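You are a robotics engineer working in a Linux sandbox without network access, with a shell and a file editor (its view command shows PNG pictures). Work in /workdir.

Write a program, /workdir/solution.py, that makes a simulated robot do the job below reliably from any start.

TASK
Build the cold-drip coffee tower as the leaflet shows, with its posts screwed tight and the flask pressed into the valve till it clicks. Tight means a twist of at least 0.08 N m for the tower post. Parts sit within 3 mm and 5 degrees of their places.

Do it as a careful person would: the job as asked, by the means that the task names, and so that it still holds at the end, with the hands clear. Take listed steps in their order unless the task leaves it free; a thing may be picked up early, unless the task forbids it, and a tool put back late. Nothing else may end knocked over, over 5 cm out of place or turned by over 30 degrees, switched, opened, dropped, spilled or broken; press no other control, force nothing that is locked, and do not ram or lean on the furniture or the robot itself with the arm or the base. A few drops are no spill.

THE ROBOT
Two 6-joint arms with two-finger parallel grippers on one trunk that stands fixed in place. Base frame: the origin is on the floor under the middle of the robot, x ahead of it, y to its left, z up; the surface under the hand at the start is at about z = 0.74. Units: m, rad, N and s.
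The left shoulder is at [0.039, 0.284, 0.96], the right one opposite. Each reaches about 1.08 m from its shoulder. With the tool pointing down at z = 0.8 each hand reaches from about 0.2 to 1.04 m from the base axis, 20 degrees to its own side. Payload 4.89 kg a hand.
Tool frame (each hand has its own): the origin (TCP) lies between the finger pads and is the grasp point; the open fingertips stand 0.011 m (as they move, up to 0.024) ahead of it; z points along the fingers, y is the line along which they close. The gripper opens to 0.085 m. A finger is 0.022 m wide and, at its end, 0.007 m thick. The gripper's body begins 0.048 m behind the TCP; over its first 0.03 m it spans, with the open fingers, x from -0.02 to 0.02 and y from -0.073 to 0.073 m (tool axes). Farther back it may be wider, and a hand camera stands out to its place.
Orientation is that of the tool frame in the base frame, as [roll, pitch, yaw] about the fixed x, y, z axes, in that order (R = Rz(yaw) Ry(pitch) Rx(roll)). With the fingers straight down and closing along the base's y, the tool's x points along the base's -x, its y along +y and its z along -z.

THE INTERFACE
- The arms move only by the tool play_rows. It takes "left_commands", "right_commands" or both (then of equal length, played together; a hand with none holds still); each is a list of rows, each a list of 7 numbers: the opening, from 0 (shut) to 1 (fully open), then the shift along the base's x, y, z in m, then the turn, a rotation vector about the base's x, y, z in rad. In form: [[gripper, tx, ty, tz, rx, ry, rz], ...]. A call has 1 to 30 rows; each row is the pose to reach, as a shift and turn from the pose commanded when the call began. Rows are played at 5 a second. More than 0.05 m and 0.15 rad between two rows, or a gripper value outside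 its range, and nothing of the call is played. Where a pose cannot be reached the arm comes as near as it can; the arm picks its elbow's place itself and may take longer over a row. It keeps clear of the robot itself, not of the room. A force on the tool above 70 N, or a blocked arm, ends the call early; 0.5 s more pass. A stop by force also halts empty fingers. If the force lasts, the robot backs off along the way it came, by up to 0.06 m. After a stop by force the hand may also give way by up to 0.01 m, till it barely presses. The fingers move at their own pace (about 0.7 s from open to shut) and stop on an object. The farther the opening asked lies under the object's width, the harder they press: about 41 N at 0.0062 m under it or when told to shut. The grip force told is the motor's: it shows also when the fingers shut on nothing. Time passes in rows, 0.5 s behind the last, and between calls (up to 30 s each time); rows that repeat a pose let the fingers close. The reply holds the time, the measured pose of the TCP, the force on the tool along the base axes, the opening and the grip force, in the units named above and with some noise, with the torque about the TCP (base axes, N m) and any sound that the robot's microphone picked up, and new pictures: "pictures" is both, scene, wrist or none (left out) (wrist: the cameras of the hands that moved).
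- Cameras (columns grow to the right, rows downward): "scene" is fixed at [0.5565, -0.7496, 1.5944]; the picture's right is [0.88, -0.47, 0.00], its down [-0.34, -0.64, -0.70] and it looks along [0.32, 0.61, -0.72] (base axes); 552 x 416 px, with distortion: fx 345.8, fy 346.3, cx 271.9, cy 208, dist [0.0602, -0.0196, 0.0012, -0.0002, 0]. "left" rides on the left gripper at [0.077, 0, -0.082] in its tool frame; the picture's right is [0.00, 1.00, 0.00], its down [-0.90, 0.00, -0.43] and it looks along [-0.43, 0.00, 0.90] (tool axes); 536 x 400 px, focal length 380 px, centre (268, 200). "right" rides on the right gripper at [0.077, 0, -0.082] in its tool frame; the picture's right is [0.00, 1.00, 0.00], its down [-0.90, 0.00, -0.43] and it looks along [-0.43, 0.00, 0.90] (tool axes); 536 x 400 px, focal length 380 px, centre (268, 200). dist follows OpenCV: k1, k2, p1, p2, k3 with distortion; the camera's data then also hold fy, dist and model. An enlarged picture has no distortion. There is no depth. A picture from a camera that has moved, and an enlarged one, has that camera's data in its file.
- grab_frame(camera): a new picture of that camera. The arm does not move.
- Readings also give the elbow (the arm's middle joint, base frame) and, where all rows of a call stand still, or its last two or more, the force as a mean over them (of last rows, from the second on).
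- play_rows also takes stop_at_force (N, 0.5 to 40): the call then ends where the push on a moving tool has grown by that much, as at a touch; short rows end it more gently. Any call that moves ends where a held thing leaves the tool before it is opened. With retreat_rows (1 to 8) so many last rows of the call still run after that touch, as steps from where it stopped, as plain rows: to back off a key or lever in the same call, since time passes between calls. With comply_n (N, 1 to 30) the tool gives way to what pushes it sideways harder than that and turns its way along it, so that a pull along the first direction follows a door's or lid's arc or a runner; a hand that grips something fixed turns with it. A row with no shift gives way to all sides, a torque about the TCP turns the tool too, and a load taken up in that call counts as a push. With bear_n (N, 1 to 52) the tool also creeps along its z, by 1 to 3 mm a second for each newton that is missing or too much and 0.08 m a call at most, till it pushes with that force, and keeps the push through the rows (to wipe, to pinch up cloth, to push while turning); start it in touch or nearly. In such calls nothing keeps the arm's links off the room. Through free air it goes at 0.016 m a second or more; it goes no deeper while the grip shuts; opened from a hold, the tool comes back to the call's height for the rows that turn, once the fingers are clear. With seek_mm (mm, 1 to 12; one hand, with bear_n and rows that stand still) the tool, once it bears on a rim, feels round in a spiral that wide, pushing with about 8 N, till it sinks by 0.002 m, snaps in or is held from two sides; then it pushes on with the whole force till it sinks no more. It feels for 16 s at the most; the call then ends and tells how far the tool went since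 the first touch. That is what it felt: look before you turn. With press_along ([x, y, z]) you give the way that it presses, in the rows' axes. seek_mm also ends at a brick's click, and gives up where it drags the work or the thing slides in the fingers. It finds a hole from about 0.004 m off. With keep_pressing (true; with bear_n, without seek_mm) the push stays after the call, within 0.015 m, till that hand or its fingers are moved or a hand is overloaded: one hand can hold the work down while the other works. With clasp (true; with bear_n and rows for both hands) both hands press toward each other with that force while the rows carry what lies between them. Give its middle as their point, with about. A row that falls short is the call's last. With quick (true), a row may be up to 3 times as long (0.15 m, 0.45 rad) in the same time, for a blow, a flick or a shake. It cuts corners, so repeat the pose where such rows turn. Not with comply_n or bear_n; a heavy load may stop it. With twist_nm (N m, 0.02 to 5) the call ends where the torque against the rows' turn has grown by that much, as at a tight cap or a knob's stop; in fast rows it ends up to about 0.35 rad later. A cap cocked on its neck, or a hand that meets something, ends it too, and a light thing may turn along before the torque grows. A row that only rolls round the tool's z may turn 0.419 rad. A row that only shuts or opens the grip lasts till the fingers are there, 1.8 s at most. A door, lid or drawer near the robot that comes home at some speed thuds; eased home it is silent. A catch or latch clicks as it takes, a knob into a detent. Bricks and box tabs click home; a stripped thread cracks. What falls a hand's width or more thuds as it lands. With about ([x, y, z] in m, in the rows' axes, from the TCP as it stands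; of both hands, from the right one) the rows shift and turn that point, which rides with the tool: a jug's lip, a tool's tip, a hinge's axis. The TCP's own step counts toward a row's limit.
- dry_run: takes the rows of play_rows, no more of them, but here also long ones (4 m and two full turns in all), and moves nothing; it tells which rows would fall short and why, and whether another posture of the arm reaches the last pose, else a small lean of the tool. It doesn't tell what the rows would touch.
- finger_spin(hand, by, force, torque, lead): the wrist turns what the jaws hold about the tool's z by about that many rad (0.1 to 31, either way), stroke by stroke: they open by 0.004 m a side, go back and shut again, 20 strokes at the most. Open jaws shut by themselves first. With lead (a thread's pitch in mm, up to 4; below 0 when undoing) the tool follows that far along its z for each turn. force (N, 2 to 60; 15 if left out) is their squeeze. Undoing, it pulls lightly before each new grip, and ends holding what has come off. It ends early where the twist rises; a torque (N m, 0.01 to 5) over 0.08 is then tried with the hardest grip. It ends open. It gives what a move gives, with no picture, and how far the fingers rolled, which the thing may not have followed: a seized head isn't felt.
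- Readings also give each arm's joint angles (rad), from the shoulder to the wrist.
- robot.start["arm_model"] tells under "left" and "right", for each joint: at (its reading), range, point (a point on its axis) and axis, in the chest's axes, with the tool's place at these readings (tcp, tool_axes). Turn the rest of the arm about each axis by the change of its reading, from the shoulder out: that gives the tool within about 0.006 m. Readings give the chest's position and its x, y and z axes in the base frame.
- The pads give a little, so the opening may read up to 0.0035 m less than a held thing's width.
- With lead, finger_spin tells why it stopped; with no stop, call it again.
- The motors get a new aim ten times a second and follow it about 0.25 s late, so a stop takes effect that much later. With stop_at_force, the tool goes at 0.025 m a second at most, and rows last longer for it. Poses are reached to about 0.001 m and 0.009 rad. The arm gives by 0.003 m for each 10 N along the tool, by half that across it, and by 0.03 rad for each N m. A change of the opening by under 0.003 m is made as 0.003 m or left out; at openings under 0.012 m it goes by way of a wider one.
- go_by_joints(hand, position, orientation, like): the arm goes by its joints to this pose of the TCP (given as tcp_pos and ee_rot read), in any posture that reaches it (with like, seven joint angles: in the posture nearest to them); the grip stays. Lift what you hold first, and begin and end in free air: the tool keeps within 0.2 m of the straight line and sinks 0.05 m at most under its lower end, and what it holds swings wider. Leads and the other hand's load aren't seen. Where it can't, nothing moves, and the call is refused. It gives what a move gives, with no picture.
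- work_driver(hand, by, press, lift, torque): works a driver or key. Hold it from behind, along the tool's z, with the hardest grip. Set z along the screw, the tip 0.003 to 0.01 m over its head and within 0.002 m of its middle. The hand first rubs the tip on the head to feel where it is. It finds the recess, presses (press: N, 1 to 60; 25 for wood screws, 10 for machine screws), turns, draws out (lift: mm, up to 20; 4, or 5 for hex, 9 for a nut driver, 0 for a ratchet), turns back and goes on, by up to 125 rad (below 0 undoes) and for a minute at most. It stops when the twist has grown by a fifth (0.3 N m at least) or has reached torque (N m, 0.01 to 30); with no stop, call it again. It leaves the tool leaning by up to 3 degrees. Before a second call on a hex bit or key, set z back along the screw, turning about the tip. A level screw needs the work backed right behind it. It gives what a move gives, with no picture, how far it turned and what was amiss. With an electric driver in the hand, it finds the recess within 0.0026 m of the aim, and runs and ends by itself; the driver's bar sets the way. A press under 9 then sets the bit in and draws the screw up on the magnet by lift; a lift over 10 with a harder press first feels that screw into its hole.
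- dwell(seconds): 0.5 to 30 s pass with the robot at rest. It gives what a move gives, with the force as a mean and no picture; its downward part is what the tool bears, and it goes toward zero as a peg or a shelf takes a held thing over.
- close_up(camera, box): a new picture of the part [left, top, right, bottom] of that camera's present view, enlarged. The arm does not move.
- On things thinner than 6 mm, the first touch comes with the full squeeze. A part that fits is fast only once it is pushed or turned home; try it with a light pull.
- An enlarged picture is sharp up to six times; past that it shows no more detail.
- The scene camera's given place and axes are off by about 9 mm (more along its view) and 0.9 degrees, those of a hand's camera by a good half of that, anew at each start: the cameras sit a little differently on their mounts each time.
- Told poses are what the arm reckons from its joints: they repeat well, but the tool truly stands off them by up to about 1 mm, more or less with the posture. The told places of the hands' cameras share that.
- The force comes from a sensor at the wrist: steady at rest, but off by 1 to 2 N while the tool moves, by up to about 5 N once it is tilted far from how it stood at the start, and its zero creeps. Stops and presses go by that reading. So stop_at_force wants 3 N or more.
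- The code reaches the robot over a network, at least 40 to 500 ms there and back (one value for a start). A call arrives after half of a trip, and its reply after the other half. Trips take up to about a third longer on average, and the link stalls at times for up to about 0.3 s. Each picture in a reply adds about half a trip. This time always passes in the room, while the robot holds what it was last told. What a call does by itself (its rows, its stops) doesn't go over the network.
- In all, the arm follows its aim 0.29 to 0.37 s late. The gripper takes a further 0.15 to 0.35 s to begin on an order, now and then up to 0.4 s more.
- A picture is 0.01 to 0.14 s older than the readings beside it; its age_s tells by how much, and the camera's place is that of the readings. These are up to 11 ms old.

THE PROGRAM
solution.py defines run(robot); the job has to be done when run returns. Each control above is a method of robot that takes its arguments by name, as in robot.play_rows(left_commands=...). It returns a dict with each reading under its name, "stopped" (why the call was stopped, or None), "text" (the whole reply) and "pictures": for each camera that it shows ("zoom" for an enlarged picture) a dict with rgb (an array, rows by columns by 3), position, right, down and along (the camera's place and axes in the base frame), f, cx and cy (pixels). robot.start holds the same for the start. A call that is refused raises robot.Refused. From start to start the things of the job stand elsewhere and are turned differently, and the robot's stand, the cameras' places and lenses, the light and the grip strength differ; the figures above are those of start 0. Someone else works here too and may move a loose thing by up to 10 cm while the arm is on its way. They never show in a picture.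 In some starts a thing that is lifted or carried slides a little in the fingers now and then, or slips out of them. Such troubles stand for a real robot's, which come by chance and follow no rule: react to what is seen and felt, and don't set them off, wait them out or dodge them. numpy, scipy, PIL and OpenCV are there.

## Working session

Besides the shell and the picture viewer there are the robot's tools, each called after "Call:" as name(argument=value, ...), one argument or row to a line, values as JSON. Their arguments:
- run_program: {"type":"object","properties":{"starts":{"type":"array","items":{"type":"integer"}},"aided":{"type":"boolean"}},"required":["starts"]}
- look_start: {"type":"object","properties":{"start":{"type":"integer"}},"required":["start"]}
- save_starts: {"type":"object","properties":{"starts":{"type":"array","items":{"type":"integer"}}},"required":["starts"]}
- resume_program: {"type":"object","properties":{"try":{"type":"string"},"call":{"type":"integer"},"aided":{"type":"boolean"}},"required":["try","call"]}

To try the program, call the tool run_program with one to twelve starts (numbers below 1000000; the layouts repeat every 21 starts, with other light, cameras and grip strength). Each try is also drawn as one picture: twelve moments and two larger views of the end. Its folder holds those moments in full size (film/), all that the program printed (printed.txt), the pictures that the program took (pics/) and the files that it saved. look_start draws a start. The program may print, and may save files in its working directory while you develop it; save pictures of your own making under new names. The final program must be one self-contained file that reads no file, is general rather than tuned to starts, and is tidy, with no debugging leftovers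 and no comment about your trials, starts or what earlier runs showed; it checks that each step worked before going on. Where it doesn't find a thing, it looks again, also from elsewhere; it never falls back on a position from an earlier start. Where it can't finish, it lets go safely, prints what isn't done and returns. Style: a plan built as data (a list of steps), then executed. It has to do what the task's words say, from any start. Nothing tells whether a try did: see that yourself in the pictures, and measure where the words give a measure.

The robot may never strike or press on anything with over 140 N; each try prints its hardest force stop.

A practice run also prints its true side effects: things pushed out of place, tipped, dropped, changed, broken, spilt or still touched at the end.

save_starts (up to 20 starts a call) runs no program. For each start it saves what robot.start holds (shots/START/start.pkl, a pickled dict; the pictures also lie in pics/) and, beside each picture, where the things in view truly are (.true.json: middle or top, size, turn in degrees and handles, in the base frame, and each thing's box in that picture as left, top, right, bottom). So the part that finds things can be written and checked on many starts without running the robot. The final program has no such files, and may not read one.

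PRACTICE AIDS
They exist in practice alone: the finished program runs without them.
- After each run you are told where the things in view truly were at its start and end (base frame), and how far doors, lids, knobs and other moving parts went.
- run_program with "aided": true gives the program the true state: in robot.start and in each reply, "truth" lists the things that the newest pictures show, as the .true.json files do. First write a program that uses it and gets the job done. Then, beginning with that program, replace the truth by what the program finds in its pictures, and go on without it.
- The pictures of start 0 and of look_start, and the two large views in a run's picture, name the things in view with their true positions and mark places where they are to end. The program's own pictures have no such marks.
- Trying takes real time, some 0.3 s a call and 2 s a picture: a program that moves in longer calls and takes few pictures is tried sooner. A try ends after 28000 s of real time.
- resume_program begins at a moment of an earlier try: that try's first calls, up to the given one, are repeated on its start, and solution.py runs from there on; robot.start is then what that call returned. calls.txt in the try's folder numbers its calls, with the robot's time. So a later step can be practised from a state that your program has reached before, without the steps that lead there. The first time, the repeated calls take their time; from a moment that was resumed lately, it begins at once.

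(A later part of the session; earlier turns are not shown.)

View /workdir/v/m2.png

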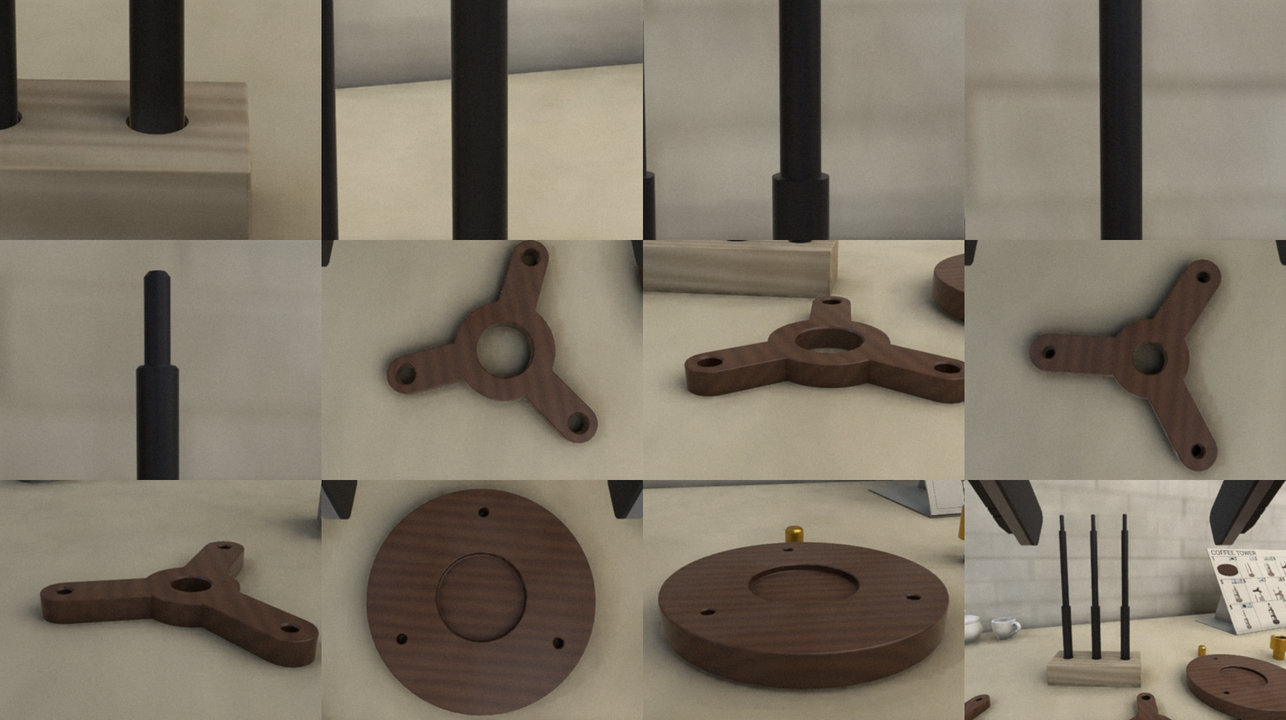

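View /workdir/v/leaf.png

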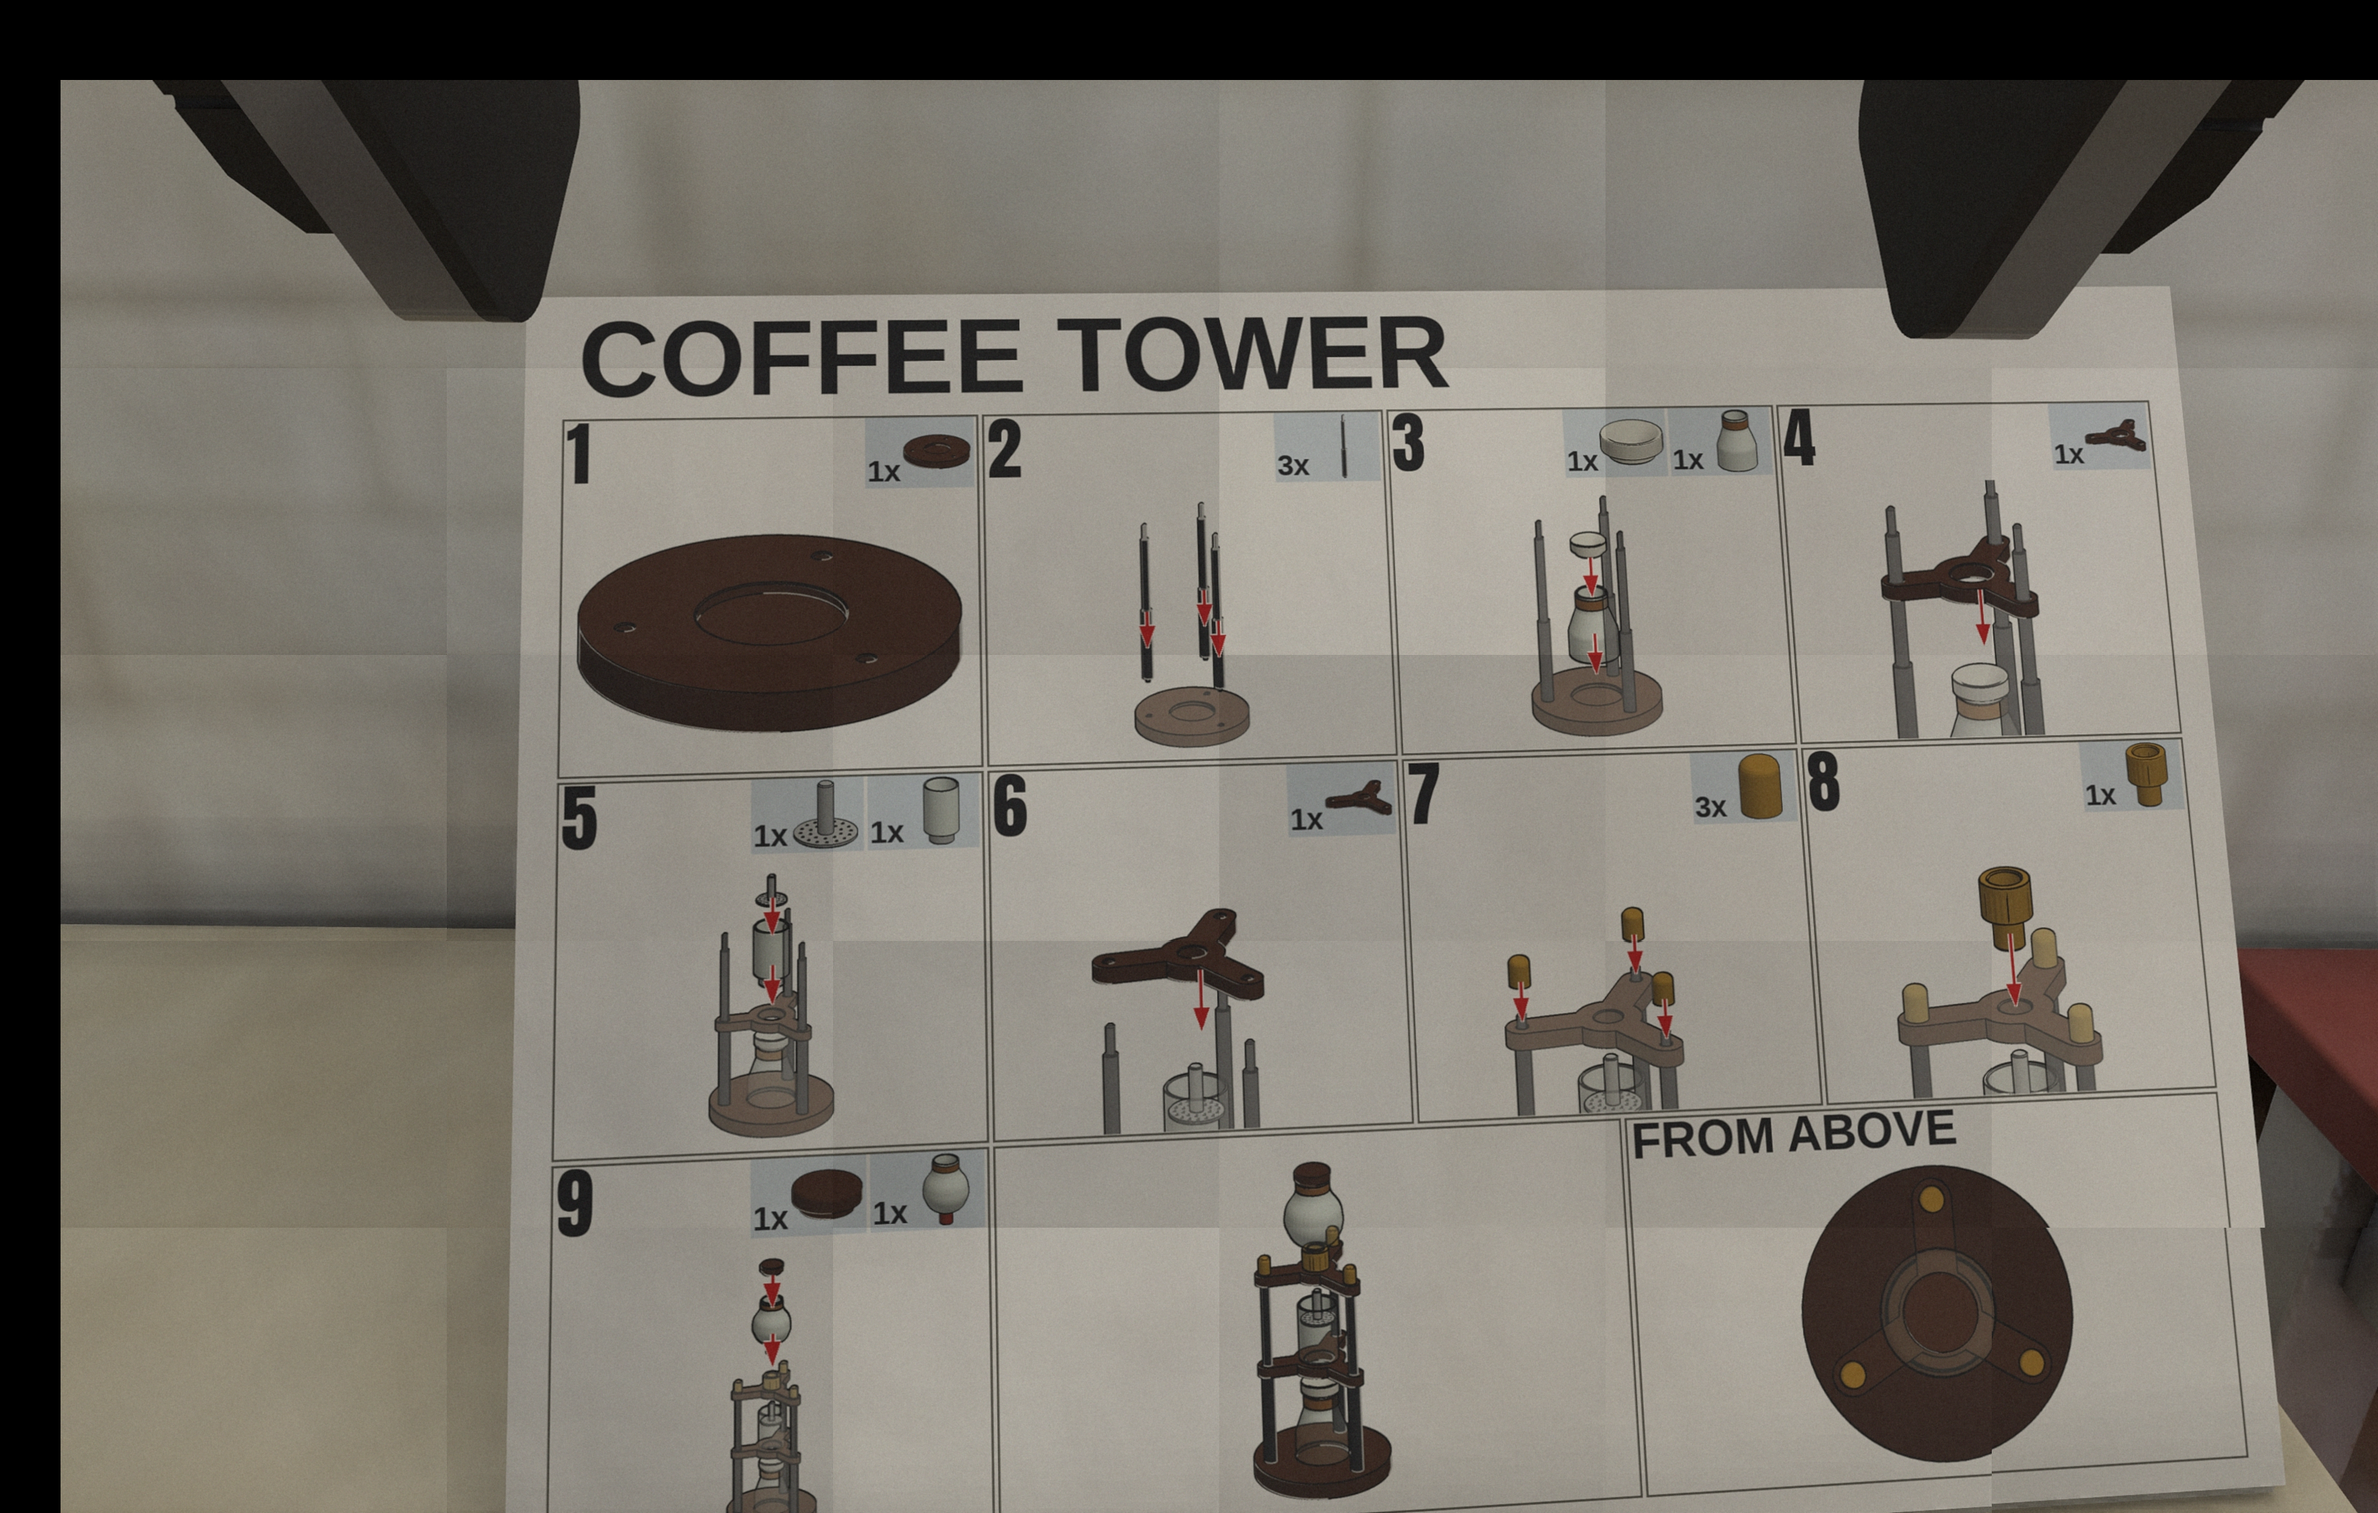

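View /workdir/v/scenes9.png

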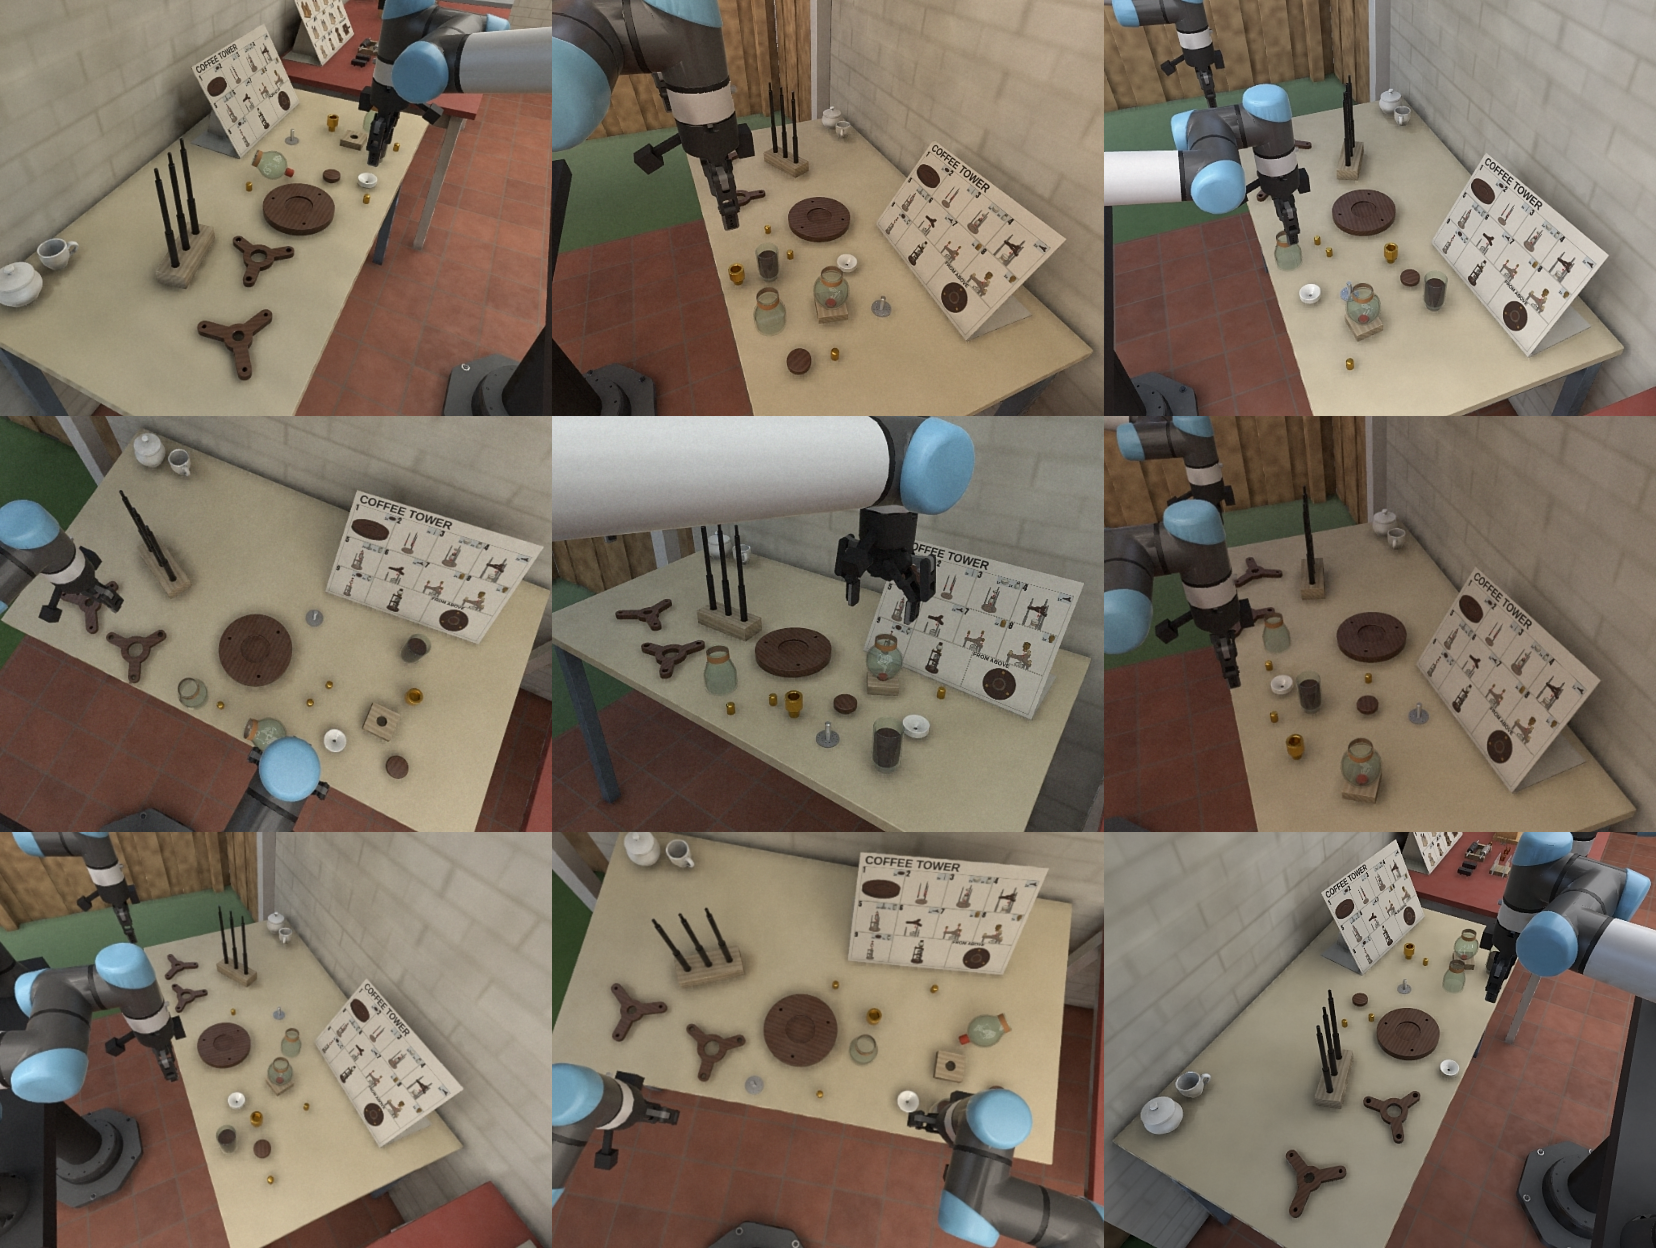

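```bash
cd /workdir && cat shots/3/pics/000_left.json; echo; python3 - <<'E'
import json,glob,pickle,numpy as np
for i in range(20):
    j=json.load(open(f'shots/{i}/pics/000_left.json')); k=json.load(open(f'shots/{i}/pics/000_right.json')); s=pickle.load(open(f'shots/{i}/start.pkl','rb'))
    print(i,{a:j[a] for a in j if a in('f','fy','cx','cy','dist')},{a:k[a] for a in k if a in('f','fy','cx','cy','dist')},s['pictures']['left']['rgb'].shape, s['left_tcp_pos'],s['right_tcp_pos'])
from scipy.spatial.transform import Rotation as R
for i in (0,3,7,11):
    s=pickle.load(open(f'shots/{i}/start.pkl','rb'))
    for n in('left','right'):
        p=s['pictures'][n]; T=R.from_euler('xyz',s[n+'_ee_rot']).as_matrix()
        print(i,n,(T.T@(np.array(p['position'])-s[n+'_tcp_pos'])).round(4),(T.T@np.array(p['along'])).round(3),p['position'],p['along'])
print(s['pictures']['scene'].keys(), s.keys())
E
cat runs/012_start0/printed.txt | cut -c1-260 | tail -20
```

```text
{"position": [0.4639, 0.2487, 1.1604], "right": [-0.0, 1.0, -0.0017], "down": [0.9021, 0.0007, 0.4316], "along": [0.4316, -0.0016, -0.9021], "f": 380.3, "cx": 268.0, "cy": 200.0, "age_s": 0.037}
0 {'f': 380.3, 'cx': 268.0, 'cy': 200.0} {'f': 380.3, 'cx': 268.0, 'cy': 200.0} (400, 536, 3) [0.644, 0.1929, 1.0282] [0.5371, -0.2912, 1.0711]
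1 {'f': 380.3, 'cx': 268.0, 'cy': 200.0} {'f': 380.3, 'cx': 268.0, 'cy': 200.0} (400, 536, 3) [0.6562, 0.2634, 1.0865] [0.6705, -0.2095, 1.0287]
2 {'f': 380.3, 'cx': 268.0, 'cy': 200.0} {'f': 380.3, 'cx': 268.0, 'cy': 200.0} (400, 536, 3) [0.5522, 0.0967, 1.1327] [0.5274, -0.3245, 1.0522]
3 {'f': 380.3, 'cx': 268.0, 'cy': 200.0} {'f': 380.3, 'cx': 268.0, 'cy': 200.0} (400, 536, 3) [0.5411, 0.2499, 1.0794] [0.528, -0.1874, 1.1092]
4 {'f': 380.3, 'cx': 268.0, 'cy': 200.0} {'f': 380.3, 'cx': 268.0, 'cy': 200.0} (400, 536, 3) [0.6643, 0.1626, 1.0343] [0.5847, -0.4078, 1.1241]
5 {'f': 380.3, 'cx': 268.0, 'cy': 200.0} {'f': 380.3, 'cx': 268.0, 'cy': 200.0} (400, 536, 3) [0.524, 0.1992, 1.1058] [0.6326, -0.2725, 1.0407]
6 {'f': 380.3, 'cx': 268.0, 'cy': 200.0} {'f': 380.3, 'cx': 268.0, 'cy': 200.0} (400, 536, 3) [0.5185, 0.2126, 1.1349] [0.6822, -0.2639, 1.0461]
7 {'f': 380.3, 'cx': 268.0, 'cy': 200.0} {'f': 380.3, 'cx': 268.0, 'cy': 200.0} (400, 536, 3) [0.5371, 0.1598, 1.0945] [0.6091, -0.3291, 1.0797]
8 {'f': 380.3, 'cx': 268.0, 'cy': 200.0} {'f': 380.3, 'cx': 268.0, 'cy': 200.0} (400, 536, 3) [0.6449, 0.2184, 1.0857] [0.6632, -0.3721, 1.0771]
9 {'f': 380.3, 'cx': 268.0, 'cy': 200.0} {'f': 380.3, 'cx': 268.0, 'cy': 200.0} (400, 536, 3) [0.5661, 0.1813, 1.0292] [0.6812, -0.3143, 1.0633]
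10 {'f': 380.3, 'cx': 268.0, 'cy': 200.0} {'f': 380.3, 'cx': 268.0, 'cy': 200.0} (400, 536, 3) [0.5395, 0.1525, 1.1116] [0.5829, -0.3518, 1.1341]
11 {'f': 380.3, 'cx': 268.0, 'cy': 200.0} {'f': 380.3, 'cx': 268.0, 'cy': 200.0} (400, 536, 3) [0.5161, 0.2195, 1.1] [0.5875, -0.3173, 1.071]
12 {'f': 380.3, 'cx': 268.0, 'cy': 200.0} {'f': 380.3, 'cx': 268.0, 'cy': 200.0} (400, 536, 3) [0.6583, 0.1858, 1.0375] [0.5191, -0.3156, 1.0334]
13 {'f': 380.3, 'cx': 268.0, 'cy': 200.0} {'f': 380.3, 'cx': 268.0, 'cy': 200.0} (400, 536, 3) [0.5497, 0.1116, 1.1032] [0.6034, -0.4892, 1.1066]
14 {'f': 380.3, 'cx': 268.0, 'cy': 200.0} {'f': 380.3, 'cx': 268.0, 'cy': 200.0} (400, 536, 3) [0.6083, 0.1887, 1.0404] [0.5701, -0.3227, 1.0703]
15 {'f': 380.3, 'cx': 268.0, 'cy': 200.0} {'f': 380.3, 'cx': 268.0, 'cy': 200.0} (400, 536, 3) [0.5511, 0.1007, 1.1166] [0.5529, -0.3634, 1.0738]
16 {'f': 380.3, 'cx': 268.0, 'cy': 200.0} {'f': 380.3, 'cx': 268.0, 'cy': 200.0} (400, 536, 3) [0.5272, 0.1905, 1.0787] [0.6016, -0.35, 1.0562]
17 {'f': 380.3, 'cx': 268.0, 'cy': 200.0} {'f': 380.3, 'cx': 268.0, 'cy': 200.0} (400, 536, 3) [0.5335, 0.1729, 1.1171] [0.5061, -0.2394, 1.0615]
18 {'f': 380.3, 'cx': 268.0, 'cy': 200.0} {'f': 380.3, 'cx': 268.0, 'cy': 200.0} (400, 536, 3) [0.5359, 0.1636, 1.0728] [0.4948, -0.3387, 1.0487]
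19 {'f': 380.3, 'cx': 268.0, 'cy': 200.0} {'f': 380.3, 'cx': 268.0, 'cy': 200.0} (400, 536, 3) [0.5785, 0.2305, 1.0874] [0.6814, -0.3527, 1.0683]
0 left [ 0.0778  0.0009 -0.0812] [-0.43   0.     0.903] [0.5662 0.1936 1.1094] [ 0.43    0.002  -0.9029]
0 right [ 0.0768 -0.0002 -0.0816] [-0.431  0.002  0.903] [ 0.4603 -0.2914  1.1527] [ 0.4305  0.0019 -0.9026]
3 left [ 0.0772 -0.0012 -0.081 ] [-0.432 -0.001  0.902] [0.4639 0.2487 1.1604] [ 0.4316 -0.0016 -0.9021]
3 right [ 0.0766  0.0004 -0.0823] [-0.43  -0.001  0.903] [ 0.4512 -0.187   1.1913] [ 4.321e-01 -1.000e-04 -9.018e-01]
7 left [ 0.0777 -0.0001 -0.081 ] [-0.43  -0.     0.903] [0.4594 0.1597 1.1755] [ 4.300e-01 -6.000e-04 -9.028e-01]
7 right [ 0.0764  0.     -0.0822] [-0.429  0.001  0.903] [ 0.5325 -0.3291  1.1617] [ 4.312e-01  6.000e-04 -9.023e-01]
11 left [ 0.0761 -0.0001 -0.0809] [-0.431 -0.001  0.902] [0.44   0.2195 1.1809] [ 0.431  -0.0013 -0.9024]
11 right [ 0.0773  0.0003 -0.0818] [-0.43  -0.001  0.903] [ 0.5102 -0.317   1.1528] [ 0.4304 -0.0014 -0.9026]
dict_keys(['position', 'right', 'down', 'along', 'f', 'cx', 'cy', 'fy', 'dist', 'model', 'age_s', 'rgb']) dict_keys(['stopped', 'text', 'time_s', 'left_tcp_pos', 'left_ee_rot', 'left_ft_force', 'left_ft_torque', 'left_gripper_width', 'left_grasp_force', 'left_joint angles', 'left_elbow', 'right_tcp_pos', 'right_ee_rot', 'right_ft_force', 'right_ft_torque', 'right_gripper_width', 'right_grasp_force', 'right_joint angles', 'right_elbow', 'chest position', 'chest axes', 'pictures', 'arm_model'])
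[([0.726, 0.163, 0.916], -110.0, 0), ([0.746, -0.05, 0.765], -152.0, 98), ([0.833, 0.094, 0.905], -112.0, 0)] [([0.759, 0.098, 0.752], -93.0, 0)]
touch      t=230.2 p=[0.7211, 0.1654, 1.0549] rot=[3.14, 0.421, 2.792] F=[-2.6, 0.3, -1.3] T=[0.15, -0.2, 0.13] w=0.008 g=40.2 ['stopped in row 6 (left hand): the force on the tool changed by as much as was asked; the c']
open       t=233.1 p=[0.7212, 0.1654, 1.055] rot=[3.14, 0.421, 2.792] F=[-0.5, -1.6, -0.1] T=[0.19, -0.05, 0.1] w=0.0199 g=0.1 
[([0.726, 0.164, 0.908], -110.0, 0), ([0.746, -0.05, 0.765], -152.0, 98), ([0.833, 0.094, 0.905], -112.0, 0)] [([0.759, 0.098, 0.752], -93.0, 0)]
[([0.726, 0.164, 0.908], -110.0, 0), ([0.746, -0.05, 0.765], -152.0, 98), ([0.833, 0.094, 0.905], -112.0, 0)] [([0.759, 0.098, 0.752], -93.0, 0)]
shut       t=246.4 p=[0.7257, 0.164, 1.034] rot=[3.14, -0.002, -0.747] F=[0.9, 1.6, 0.8] T=[0.01, 0.01, 0.02] w=0.0128 g=25.0 
twist      t=248.3 p=[0.7255, 0.1641, 1.0335] rot=[3.138, -0.003, -3.142] F=[0.4, 0.9, 0.5] T=[-0.11, 0.07, 0.03] w=0.0128 g=25.5 
twist      t=250.2 p=[0.7255, 0.1641, 1.033] rot=[-3.142, -0.002, 0.74] F=[1.9, 2.3, -0.1] T=[-0.01, 0.08, 0.04] w=0.0128 g=25.2 
shut       t=258.0 p=[0.7255, 0.1641, 1.0332] rot=[3.138, 0.002, -0.745] F=[1.6, 1.1, 0.3] T=[-0.03, 0.19, 0.01] w=0.0128 g=41.1 
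twist      t=259.9 p=[0.7255, 0.1641, 1.0329] rot=[3.136, 0.002, 3.136] F=[0.7, 0.2, -0.1] T=[0.01, 0.13, 0.04] w=0.0128 g=40.4 
twist      t=261.8 p=[0.7255, 0.1642, 1.0324] rot=[3.14, 0.0, 0.74] F=[0.8, 1.4, 0.2] T=[-0.12, 0.12, 0.04] w=0.0128 g=40.9 
shut       t=269.6 p=[0.7253, 0.1637, 1.0325] rot=[-3.14, 0.0, -0.745] F=[1.4, 1.9, 0.0] T=[-0.05, 0.08, 0.02] w=0.0128 g=25.8 
twist      t=271.5 p=[0.7251, 0.164, 1.0319] rot=[3.141, -0.002, 3.136] F=[1.2, 1.4, 0.2] T=[-0.16, 0.2, 0.04] w=0.0128 g=25.7 
twist      t=273.4 p=[0.7254, 0.164, 1.0314] rot=[-3.141, -0.001, 0.74] F=[1.8, 1.9, 0.0] T=[0.06, 0.13, 0.04] w=0.0128 g=25.4 
shut       t=281.4 p=[0.7253, 0.1642, 1.0315] rot=[3.137, 0.002, -0.74] F=[0.8, 1.0, 0.1] T=[-0.12, 0.12, 0.01] w=0.0128 g=41.2 
twist      t=283.3 p=[0.7253, 0.1641, 1.0311] rot=[3.136, 0.002, 3.138] F=[1.3, 0.3, -0.2] T=[-0.05, 0.21, 0.03] w=0.0128 g=40.2 
twist      t=285.2 p=[0.7252, 0.1642, 1.0308] rot=[3.14, 0.002, 1.122] F=[0.5, -0.1, 0.3] T=[0.04, 0.13, -0.03] w=0.0128 g=40.4 ['stopped in row 6 (left hand): the torque grew by the amount asked; the commanded pose is n']
[([0.725, 0.164, 0.905], -90.0, 0), ([0.746, -0.05, 0.765], -152.0, 98), ([0.833, 0.095, 0.905], -111.0, 0)] [([0.759, 0.098, 0.752], -93.0, 0)]
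spin       t=299.0 p=[0.7254, 0.1643, 1.0308] rot=[3.142, 0.002, 0.601] F=[0.3, 0.3, -0.1] T=[-0.06, 0.06, 0.02] w=0.0199 g=0.0 ['fingers rolled: 0.157', 'strokes: 2', 'stopped: the twist at the wrist rose to the torque asked for']
[([0.725, 0.164, 0.905], -110.0, 0), ([0.746, -0.05, 0.765], -152.0, 98), ([0.833, 0.095, 0.905], -111.0, 0)] [([0.759, 0.098, 0.752], -93.0, 0)]
```

```bash
cd /workdir; head -c 1500 runs/005_start0/calls.txt; ls runs/005_start0/pics | head; ls runs/012_start0; grep -n "left the" runs/012_start0/printed.txt | cut -c1-400; sed -n 1,200p runs/012_start0/calls.txt | cut -c1-200 | sed -n 28,50p
```

```text
1 2.3 s play_rows
2 3.2 s play_rows
3 5.3 s play_rows
4 6.2 s play_rows
5 6.5 s close_up
6 8.2 s play_rows
7 10.7 s play_rows
8 12.2 s play_rows
9 12.4 s close_up
10 13.7 s play_rows
11 16.2 s play_rows
12 18.1 s play_rows
13 18.4 s close_up
14 20.1 s play_rows
15 23.5 s play_rows
16 25.8 s play_rows
17 26.1 s close_up
18 27.5 s play_rows
19 30.2 s play_rows
20 31.9 s play_rows
21 32.2 s close_up
22 33.7 s play_rows
23 36.7 s play_rows
24 38.0 s play_rows
25 38.3 s close_up
26 39.6 s play_rows
27 42.6 s play_rows
28 44.1 s play_rows
29 44.4 s close_up
30 46.1 s play_rows
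31 48.6 s play_rows
32 50.1 s play_rows
33 50.4 s close_up
34 51.8 s play_rows
35 54.7 s play_rows
36 56.6 s play_rows
37 56.9 s close_up
38 58.6 s play_rows
39 61.6 s play_rows
40 63.0 s play_rows
41 63.3 s close_up
42 64.5 s play_rows
43 67.4 s play_rows
44 69.3 s play_rows
45 69.5 s close_up
46 71.3 s play_rows
47 74.8 s play_rows
48 77.2 s play_rows
49 77.5 s close_up
50 78.8 s play_rows
51 82.4 s play_rows
52 84.9 s play_rows
53 85.2 s close_up
54 86.7 s play_rows
55 89.2 s play_rows
56 90.5 s play_rows
57 91.0 s close_up
58 92.1 s play_rows
59 94.6 s play_rows
60 95.7 s play_rows
61 96.0 s close_up
62 97.5 s play_rows
63 100.9 s play_rows
64 103.1 s play_rows
65 103.4 s close_up
66 105.4 s play_rows
67 106.3 s play_rows
68 110.3 s play_rows
69 112.7 s play_rows
70 112.9 s close_up
71 114.2 s play_rows
72 117.4 s play_rows
73 118.9 s play_rows
74 119.2 s close_up
75 120.6 s play_rows
76 126.2 s play_rows000_left.json
000_left.png
000_right.json
000_right.png
000_scene.json
000_scene.png
005_right.json
005_right.png
006_zoom.json
006_zoom.png
calls.txt
film
film.png
held0.pkl
held0.png
held1.pkl
held1.png
held2.pkl
held2.png
pics
printed.txt
solution.py
28 52.8 s play_rows
29 54.7 s play_rows
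30 56.6 s play_rows
31 58.6 s play_rows
32 60.7 s play_rows
33 62.7 s play_rows
34 64.6 s play_rows
35 66.5 s play_rows
36 68.4 s play_rows
37 70.3 s play_rows
38 72.4 s play_rows
39 74.3 s play_rows
40 76.2 s play_rows
41 76.3 s grab_frame
42 88.3 s finger_spin
43 90.7 s play_rows
44 92.0 s play_rows
45 92.1 s grab_frame
46 95.2 s go_by_joints
47 96.3 s dwell
48 98.0 s play_rows
49 99.5 s play_rows
50 101.8 s play_rows
```

```bash
cd /workdir && cat exp1.py | head -80; cat mont.py
```

```text
def run(robot):
    R = Arm(robot,'right'); L = Arm(robot,'left')
    first = abs(robot.start['pictures']['scene']['position'][0]-0.5565)<1e-3
    def posts():
        r=robot.grab_frame(camera='scene'); print(truth(r,'tower post'),truth(r,'weighted tower base')); return truth(r,'weighted tower base')[0]
    R.go([0.5,-0.4,1.1])
    B,yaw,_=posts()
    for k,(P,a) in enumerate([([0.855,0.282,0],90),([0.874,0.334,0],330),([0.893,0.385,0],210)]):
        P=np.array(P); H=np.array([B[0],B[1],0])+0.074*np.array([np.cos(np.radians(yaw+a)),np.sin(np.radians(yaw+a)),0])
        Q=Rz(-0.35)@Ry(-0.42)@DOWN
        L.go([0.75,0.3,1.10],Q,g=0.024/0.085); L.go(P+[0,0,1.09]); L.go(P+[0,0,1.040]-0.004*np.array([np.cos(-.35),np.sin(-.35),0]),step=0.01,hold=2); brief(L,'at')
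        off=L.p-P; off[2]=0
        L.go(g=0,hold=6,pictures='wrist'); brief(L,'grip'); save(L.last['pictures']['left'],f'held{k}')
        L.go(L.p+[0,0,0.055],step=0.01,hold=2); brief(L,'lift')
        L.go(L.p+[-0.08,0,0],step=0.025); L.go(H+off+[0,0,L.p[2]],step=0.025); L.go(H+off+[0,0,1.040+0.018+0.004],hold=3); posts()
        L.go(L.p-[0,0,0.02],step=0.002,stop_at_force=4); brief(L,'touch')
        if not first:
            L.go(H+Rz(0.6)@off+[0,0,L.p[2]],Rz(-0.6)@Q,rstep=0.08); brief(L,'turned')
        L.go(g=0.02/0.085,hold=8); brief(L,'open'); posts()
        L.go(L.p+[0,0,0.04]); robot.dwell(seconds=2); posts()
        L.go(H+[0,0,1.09],Rz(2.4)@DOWN,g=0.03/0.085); L.go(H+[0,0,1.034],step=0.01)
        for s in range(6):
            L.go(g=0.006/0.085,hold=4); brief(L,'shut')
            rows=[[L.g,0,0,-0.00125*0.4*(i+1)/6.283,0,0,-0.4*(i+1)] for i in range(12)]
            # rotation vectors are kept under pi by two calls
            for half in range(2):
                r=robot.play_rows(left_commands=rows[:6],twist_nm=0.12); L.last=r; brief(L,'twist')
                if r['stopped']: sync(L,r); break
                L.p=L.p+rows[5][1:4]; L.R=Rz(-2.4)@L.R
            if r['stopped']: break
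            L.go(g=0.022/0.085,hold=3)
            for half in range(2): L.go(R=Rz(2.4)@L.R,rstep=0.41)
        posts()
        sync(L,robot.finger_spin(hand='left',by=3,force=25,torque=0.15,lead=1.25)); brief(L,'spin')
        L.go(g=0.03/0.085,hold=3); L.go(L.p+[0,0,0.06]); B,yaw,_=posts()
        for k in range(3): L.go(R=Rz(-L.last['left_joint angles'][6]/(3-k)*-1*-1)@L.R,rstep=0.41) if False else None
        robot.go_by_joints(hand='left',position=[0.7,0.25,1.12],orientation=[np.pi,0,np.pi],like=[0.155,0.316,0,1.497,1.812,1.571,0.155]); sync(L,robot.dwell(seconds=0.5))
import sys,numpy as np
from PIL import Image
def mont(files,out,cols=3,rot=False,scale=1):
    ims=[np.array(Image.open(f).convert('RGB')) for f in files]
    if rot: ims=[i[::-1,::-1] for i in ims]
    h=max(i.shape[0] for i in ims); w=max(i.shape[1] for i in ims)
    rows=(len(ims)+cols-1)//cols
    M=np.zeros((rows*h,cols*w,3),np.uint8)
    for k,i in enumerate(ims): M[k//cols*h:k//cols*h+i.shape[0],k%cols*w:k%cols*w+i.shape[1]]=i
    I=Image.fromarray(M)
    if scale!=1: I=I.resize((int(I.width*scale),int(I.height*scale)),Image.LANCZOS)
    I.save(out)
if __name__=='__main__':
    a=sys.argv[1:]; mont(a[3:],a[0],int(a[1]),'r' in a[2],float(a[2].strip('r') or 1))
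```

```bash
cd /workdir && cut -c1-230 runs/012_start0/printed.txt | sed -n 18,36p; python3 mont.py v/a.png 3 1 runs/012_start0/held{0,1,2}.png
```

```text
twist      t=64.6 p=[0.8328, 0.094, 1.0309] rot=[-3.14, -0.002, 0.744] F=[0.2, 1.0, -0.5] T=[-0.16, 0.06, 0.02] w=0.0128 g=26.2 
shut       t=72.4 p=[0.8329, 0.094, 1.0313] rot=[-3.14, -0.005, -0.736] F=[0.4, 0.5, -0.5] T=[-0.08, 0.07, 0.02] w=0.0128 g=40.9 
twist      t=74.3 p=[0.8327, 0.0941, 1.0308] rot=[-3.141, -0.004, -3.14] F=[0.5, 0.6, -0.1] T=[-0.06, 0.08, 0.03] w=0.0128 g=40.2 
twist      t=76.2 p=[0.8328, 0.0942, 1.0304] rot=[-3.14, -0.003, 1.065] F=[0.5, 0.7, -0.7] T=[-0.12, 0.06, -0.13] w=0.0128 g=40.0 ['stopped in row 6 (left hand): the torque grew by the amount asked; the commanded pose is n']
[([0.893, 0.385, 0.894], -110.0, 0), ([0.874, 0.334, 0.894], -110.0, 0), ([0.833, 0.094, 0.905], -106.0, 0)] [([0.759, 0.098, 0.752], -93.0, 0)]
spin       t=88.3 p=[0.8329, 0.0942, 1.0304] rot=[-3.14, -0.003, 0.97] F=[0.8, 0.4, -0.1] T=[-0.07, 0.13, 0.01] w=0.0199 g=0.1 ['fingers rolled: 0.0', 'strokes: 2', 'stopped: the twist at the wrist rose to the torque asked for']
[([0.893, 0.385, 0.894], -110.0, 0), ([0.874, 0.334, 0.894], -110.0, 0), ([0.833, 0.094, 0.905], -112.0, 0)] [([0.759, 0.098, 0.752], -93.0, 0)]
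at         t=101.8 p=[0.8704, 0.3356, 1.0405] rot=[3.138, 0.422, 2.789] F=[-0.9, -0.1, -0.3] T=[0.0, -0.17, 0.01] w=0.0239 g=0.1 
grip       t=104.5 p=[0.8701, 0.3354, 1.0409] rot=[3.138, 0.424, 2.789] F=[-1.0, -0.6, 2.1] T=[0.02, -0.19, 0.04] w=0.008 g=41.0 
lift       t=107.0 p=[0.8702, 0.3353, 1.0947] rot=[3.138, 0.422, 2.789] F=[-1.5, -0.8, -2.2] T=[0.06, -0.23, 0.08] w=0.008 g=40.8 
[([0.893, 0.385, 0.894], -110.0, 0), ([0.746, -0.05, 0.765], -152.0, 98), ([0.833, 0.094, 0.905], -112.0, 0)] [([0.759, 0.098, 0.752], -93.0, 0)]
touch      t=116.3 p=[0.7149, 0.037, 1.0418] rot=[3.138, 0.424, 2.789] F=[-0.8, -0.6, -0.4] T=[0.04, -0.12, 0.06] w=0.0 g=32.2 
open       t=119.4 p=[0.7149, 0.037, 1.0418] rot=[3.138, 0.423, 2.789] F=[-1.1, -0.8, -0.4] T=[0.05, -0.16, 0.07] w=0.0199 g=0.1 
[([0.893, 0.385, 0.894], -110.0, 0), ([0.746, -0.05, 0.765], -152.0, 98), ([0.833, 0.094, 0.905], -112.0, 0)] [([0.759, 0.098, 0.752], -93.0, 0)]
[([0.893, 0.385, 0.894], -110.0, 0), ([0.746, -0.05, 0.765], -152.0, 98), ([0.833, 0.094, 0.905], -112.0, 0)] [([0.759, 0.098, 0.752], -93.0, 0)]
shut       t=132.5 p=[0.7188, 0.0358, 1.034] rot=[3.14, -0.003, -0.74] F=[0.9, 0.8, -0.1] T=[-0.11, 0.12, 0.01] w=0.0061 g=0.0 
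twist      t=134.4 p=[0.7186, 0.0355, 1.0335] rot=[-3.14, 0.0, -3.14] F=[0.8, 0.5, 0.0] T=[-0.09, 0.11, 0.0] w=0.0061 g=0.0 
twist      t=136.3 p=[0.7187, 0.0354, 1.0333] rot=[3.14, 0.002, 0.739] F=[0.3, 0.5, -0.1] T=[-0.07, 0.05, -0.01] w=0.0061 g=0.1 
shut       t=144.1 p=[0.7186, 0.0357, 1.0328] rot=[-3.141, 0.0, -0.741] F=[0.3, 0.9, -0.6] T=[-0.14, 0.05, -0.02] w=0.0061 g=0.0 
```

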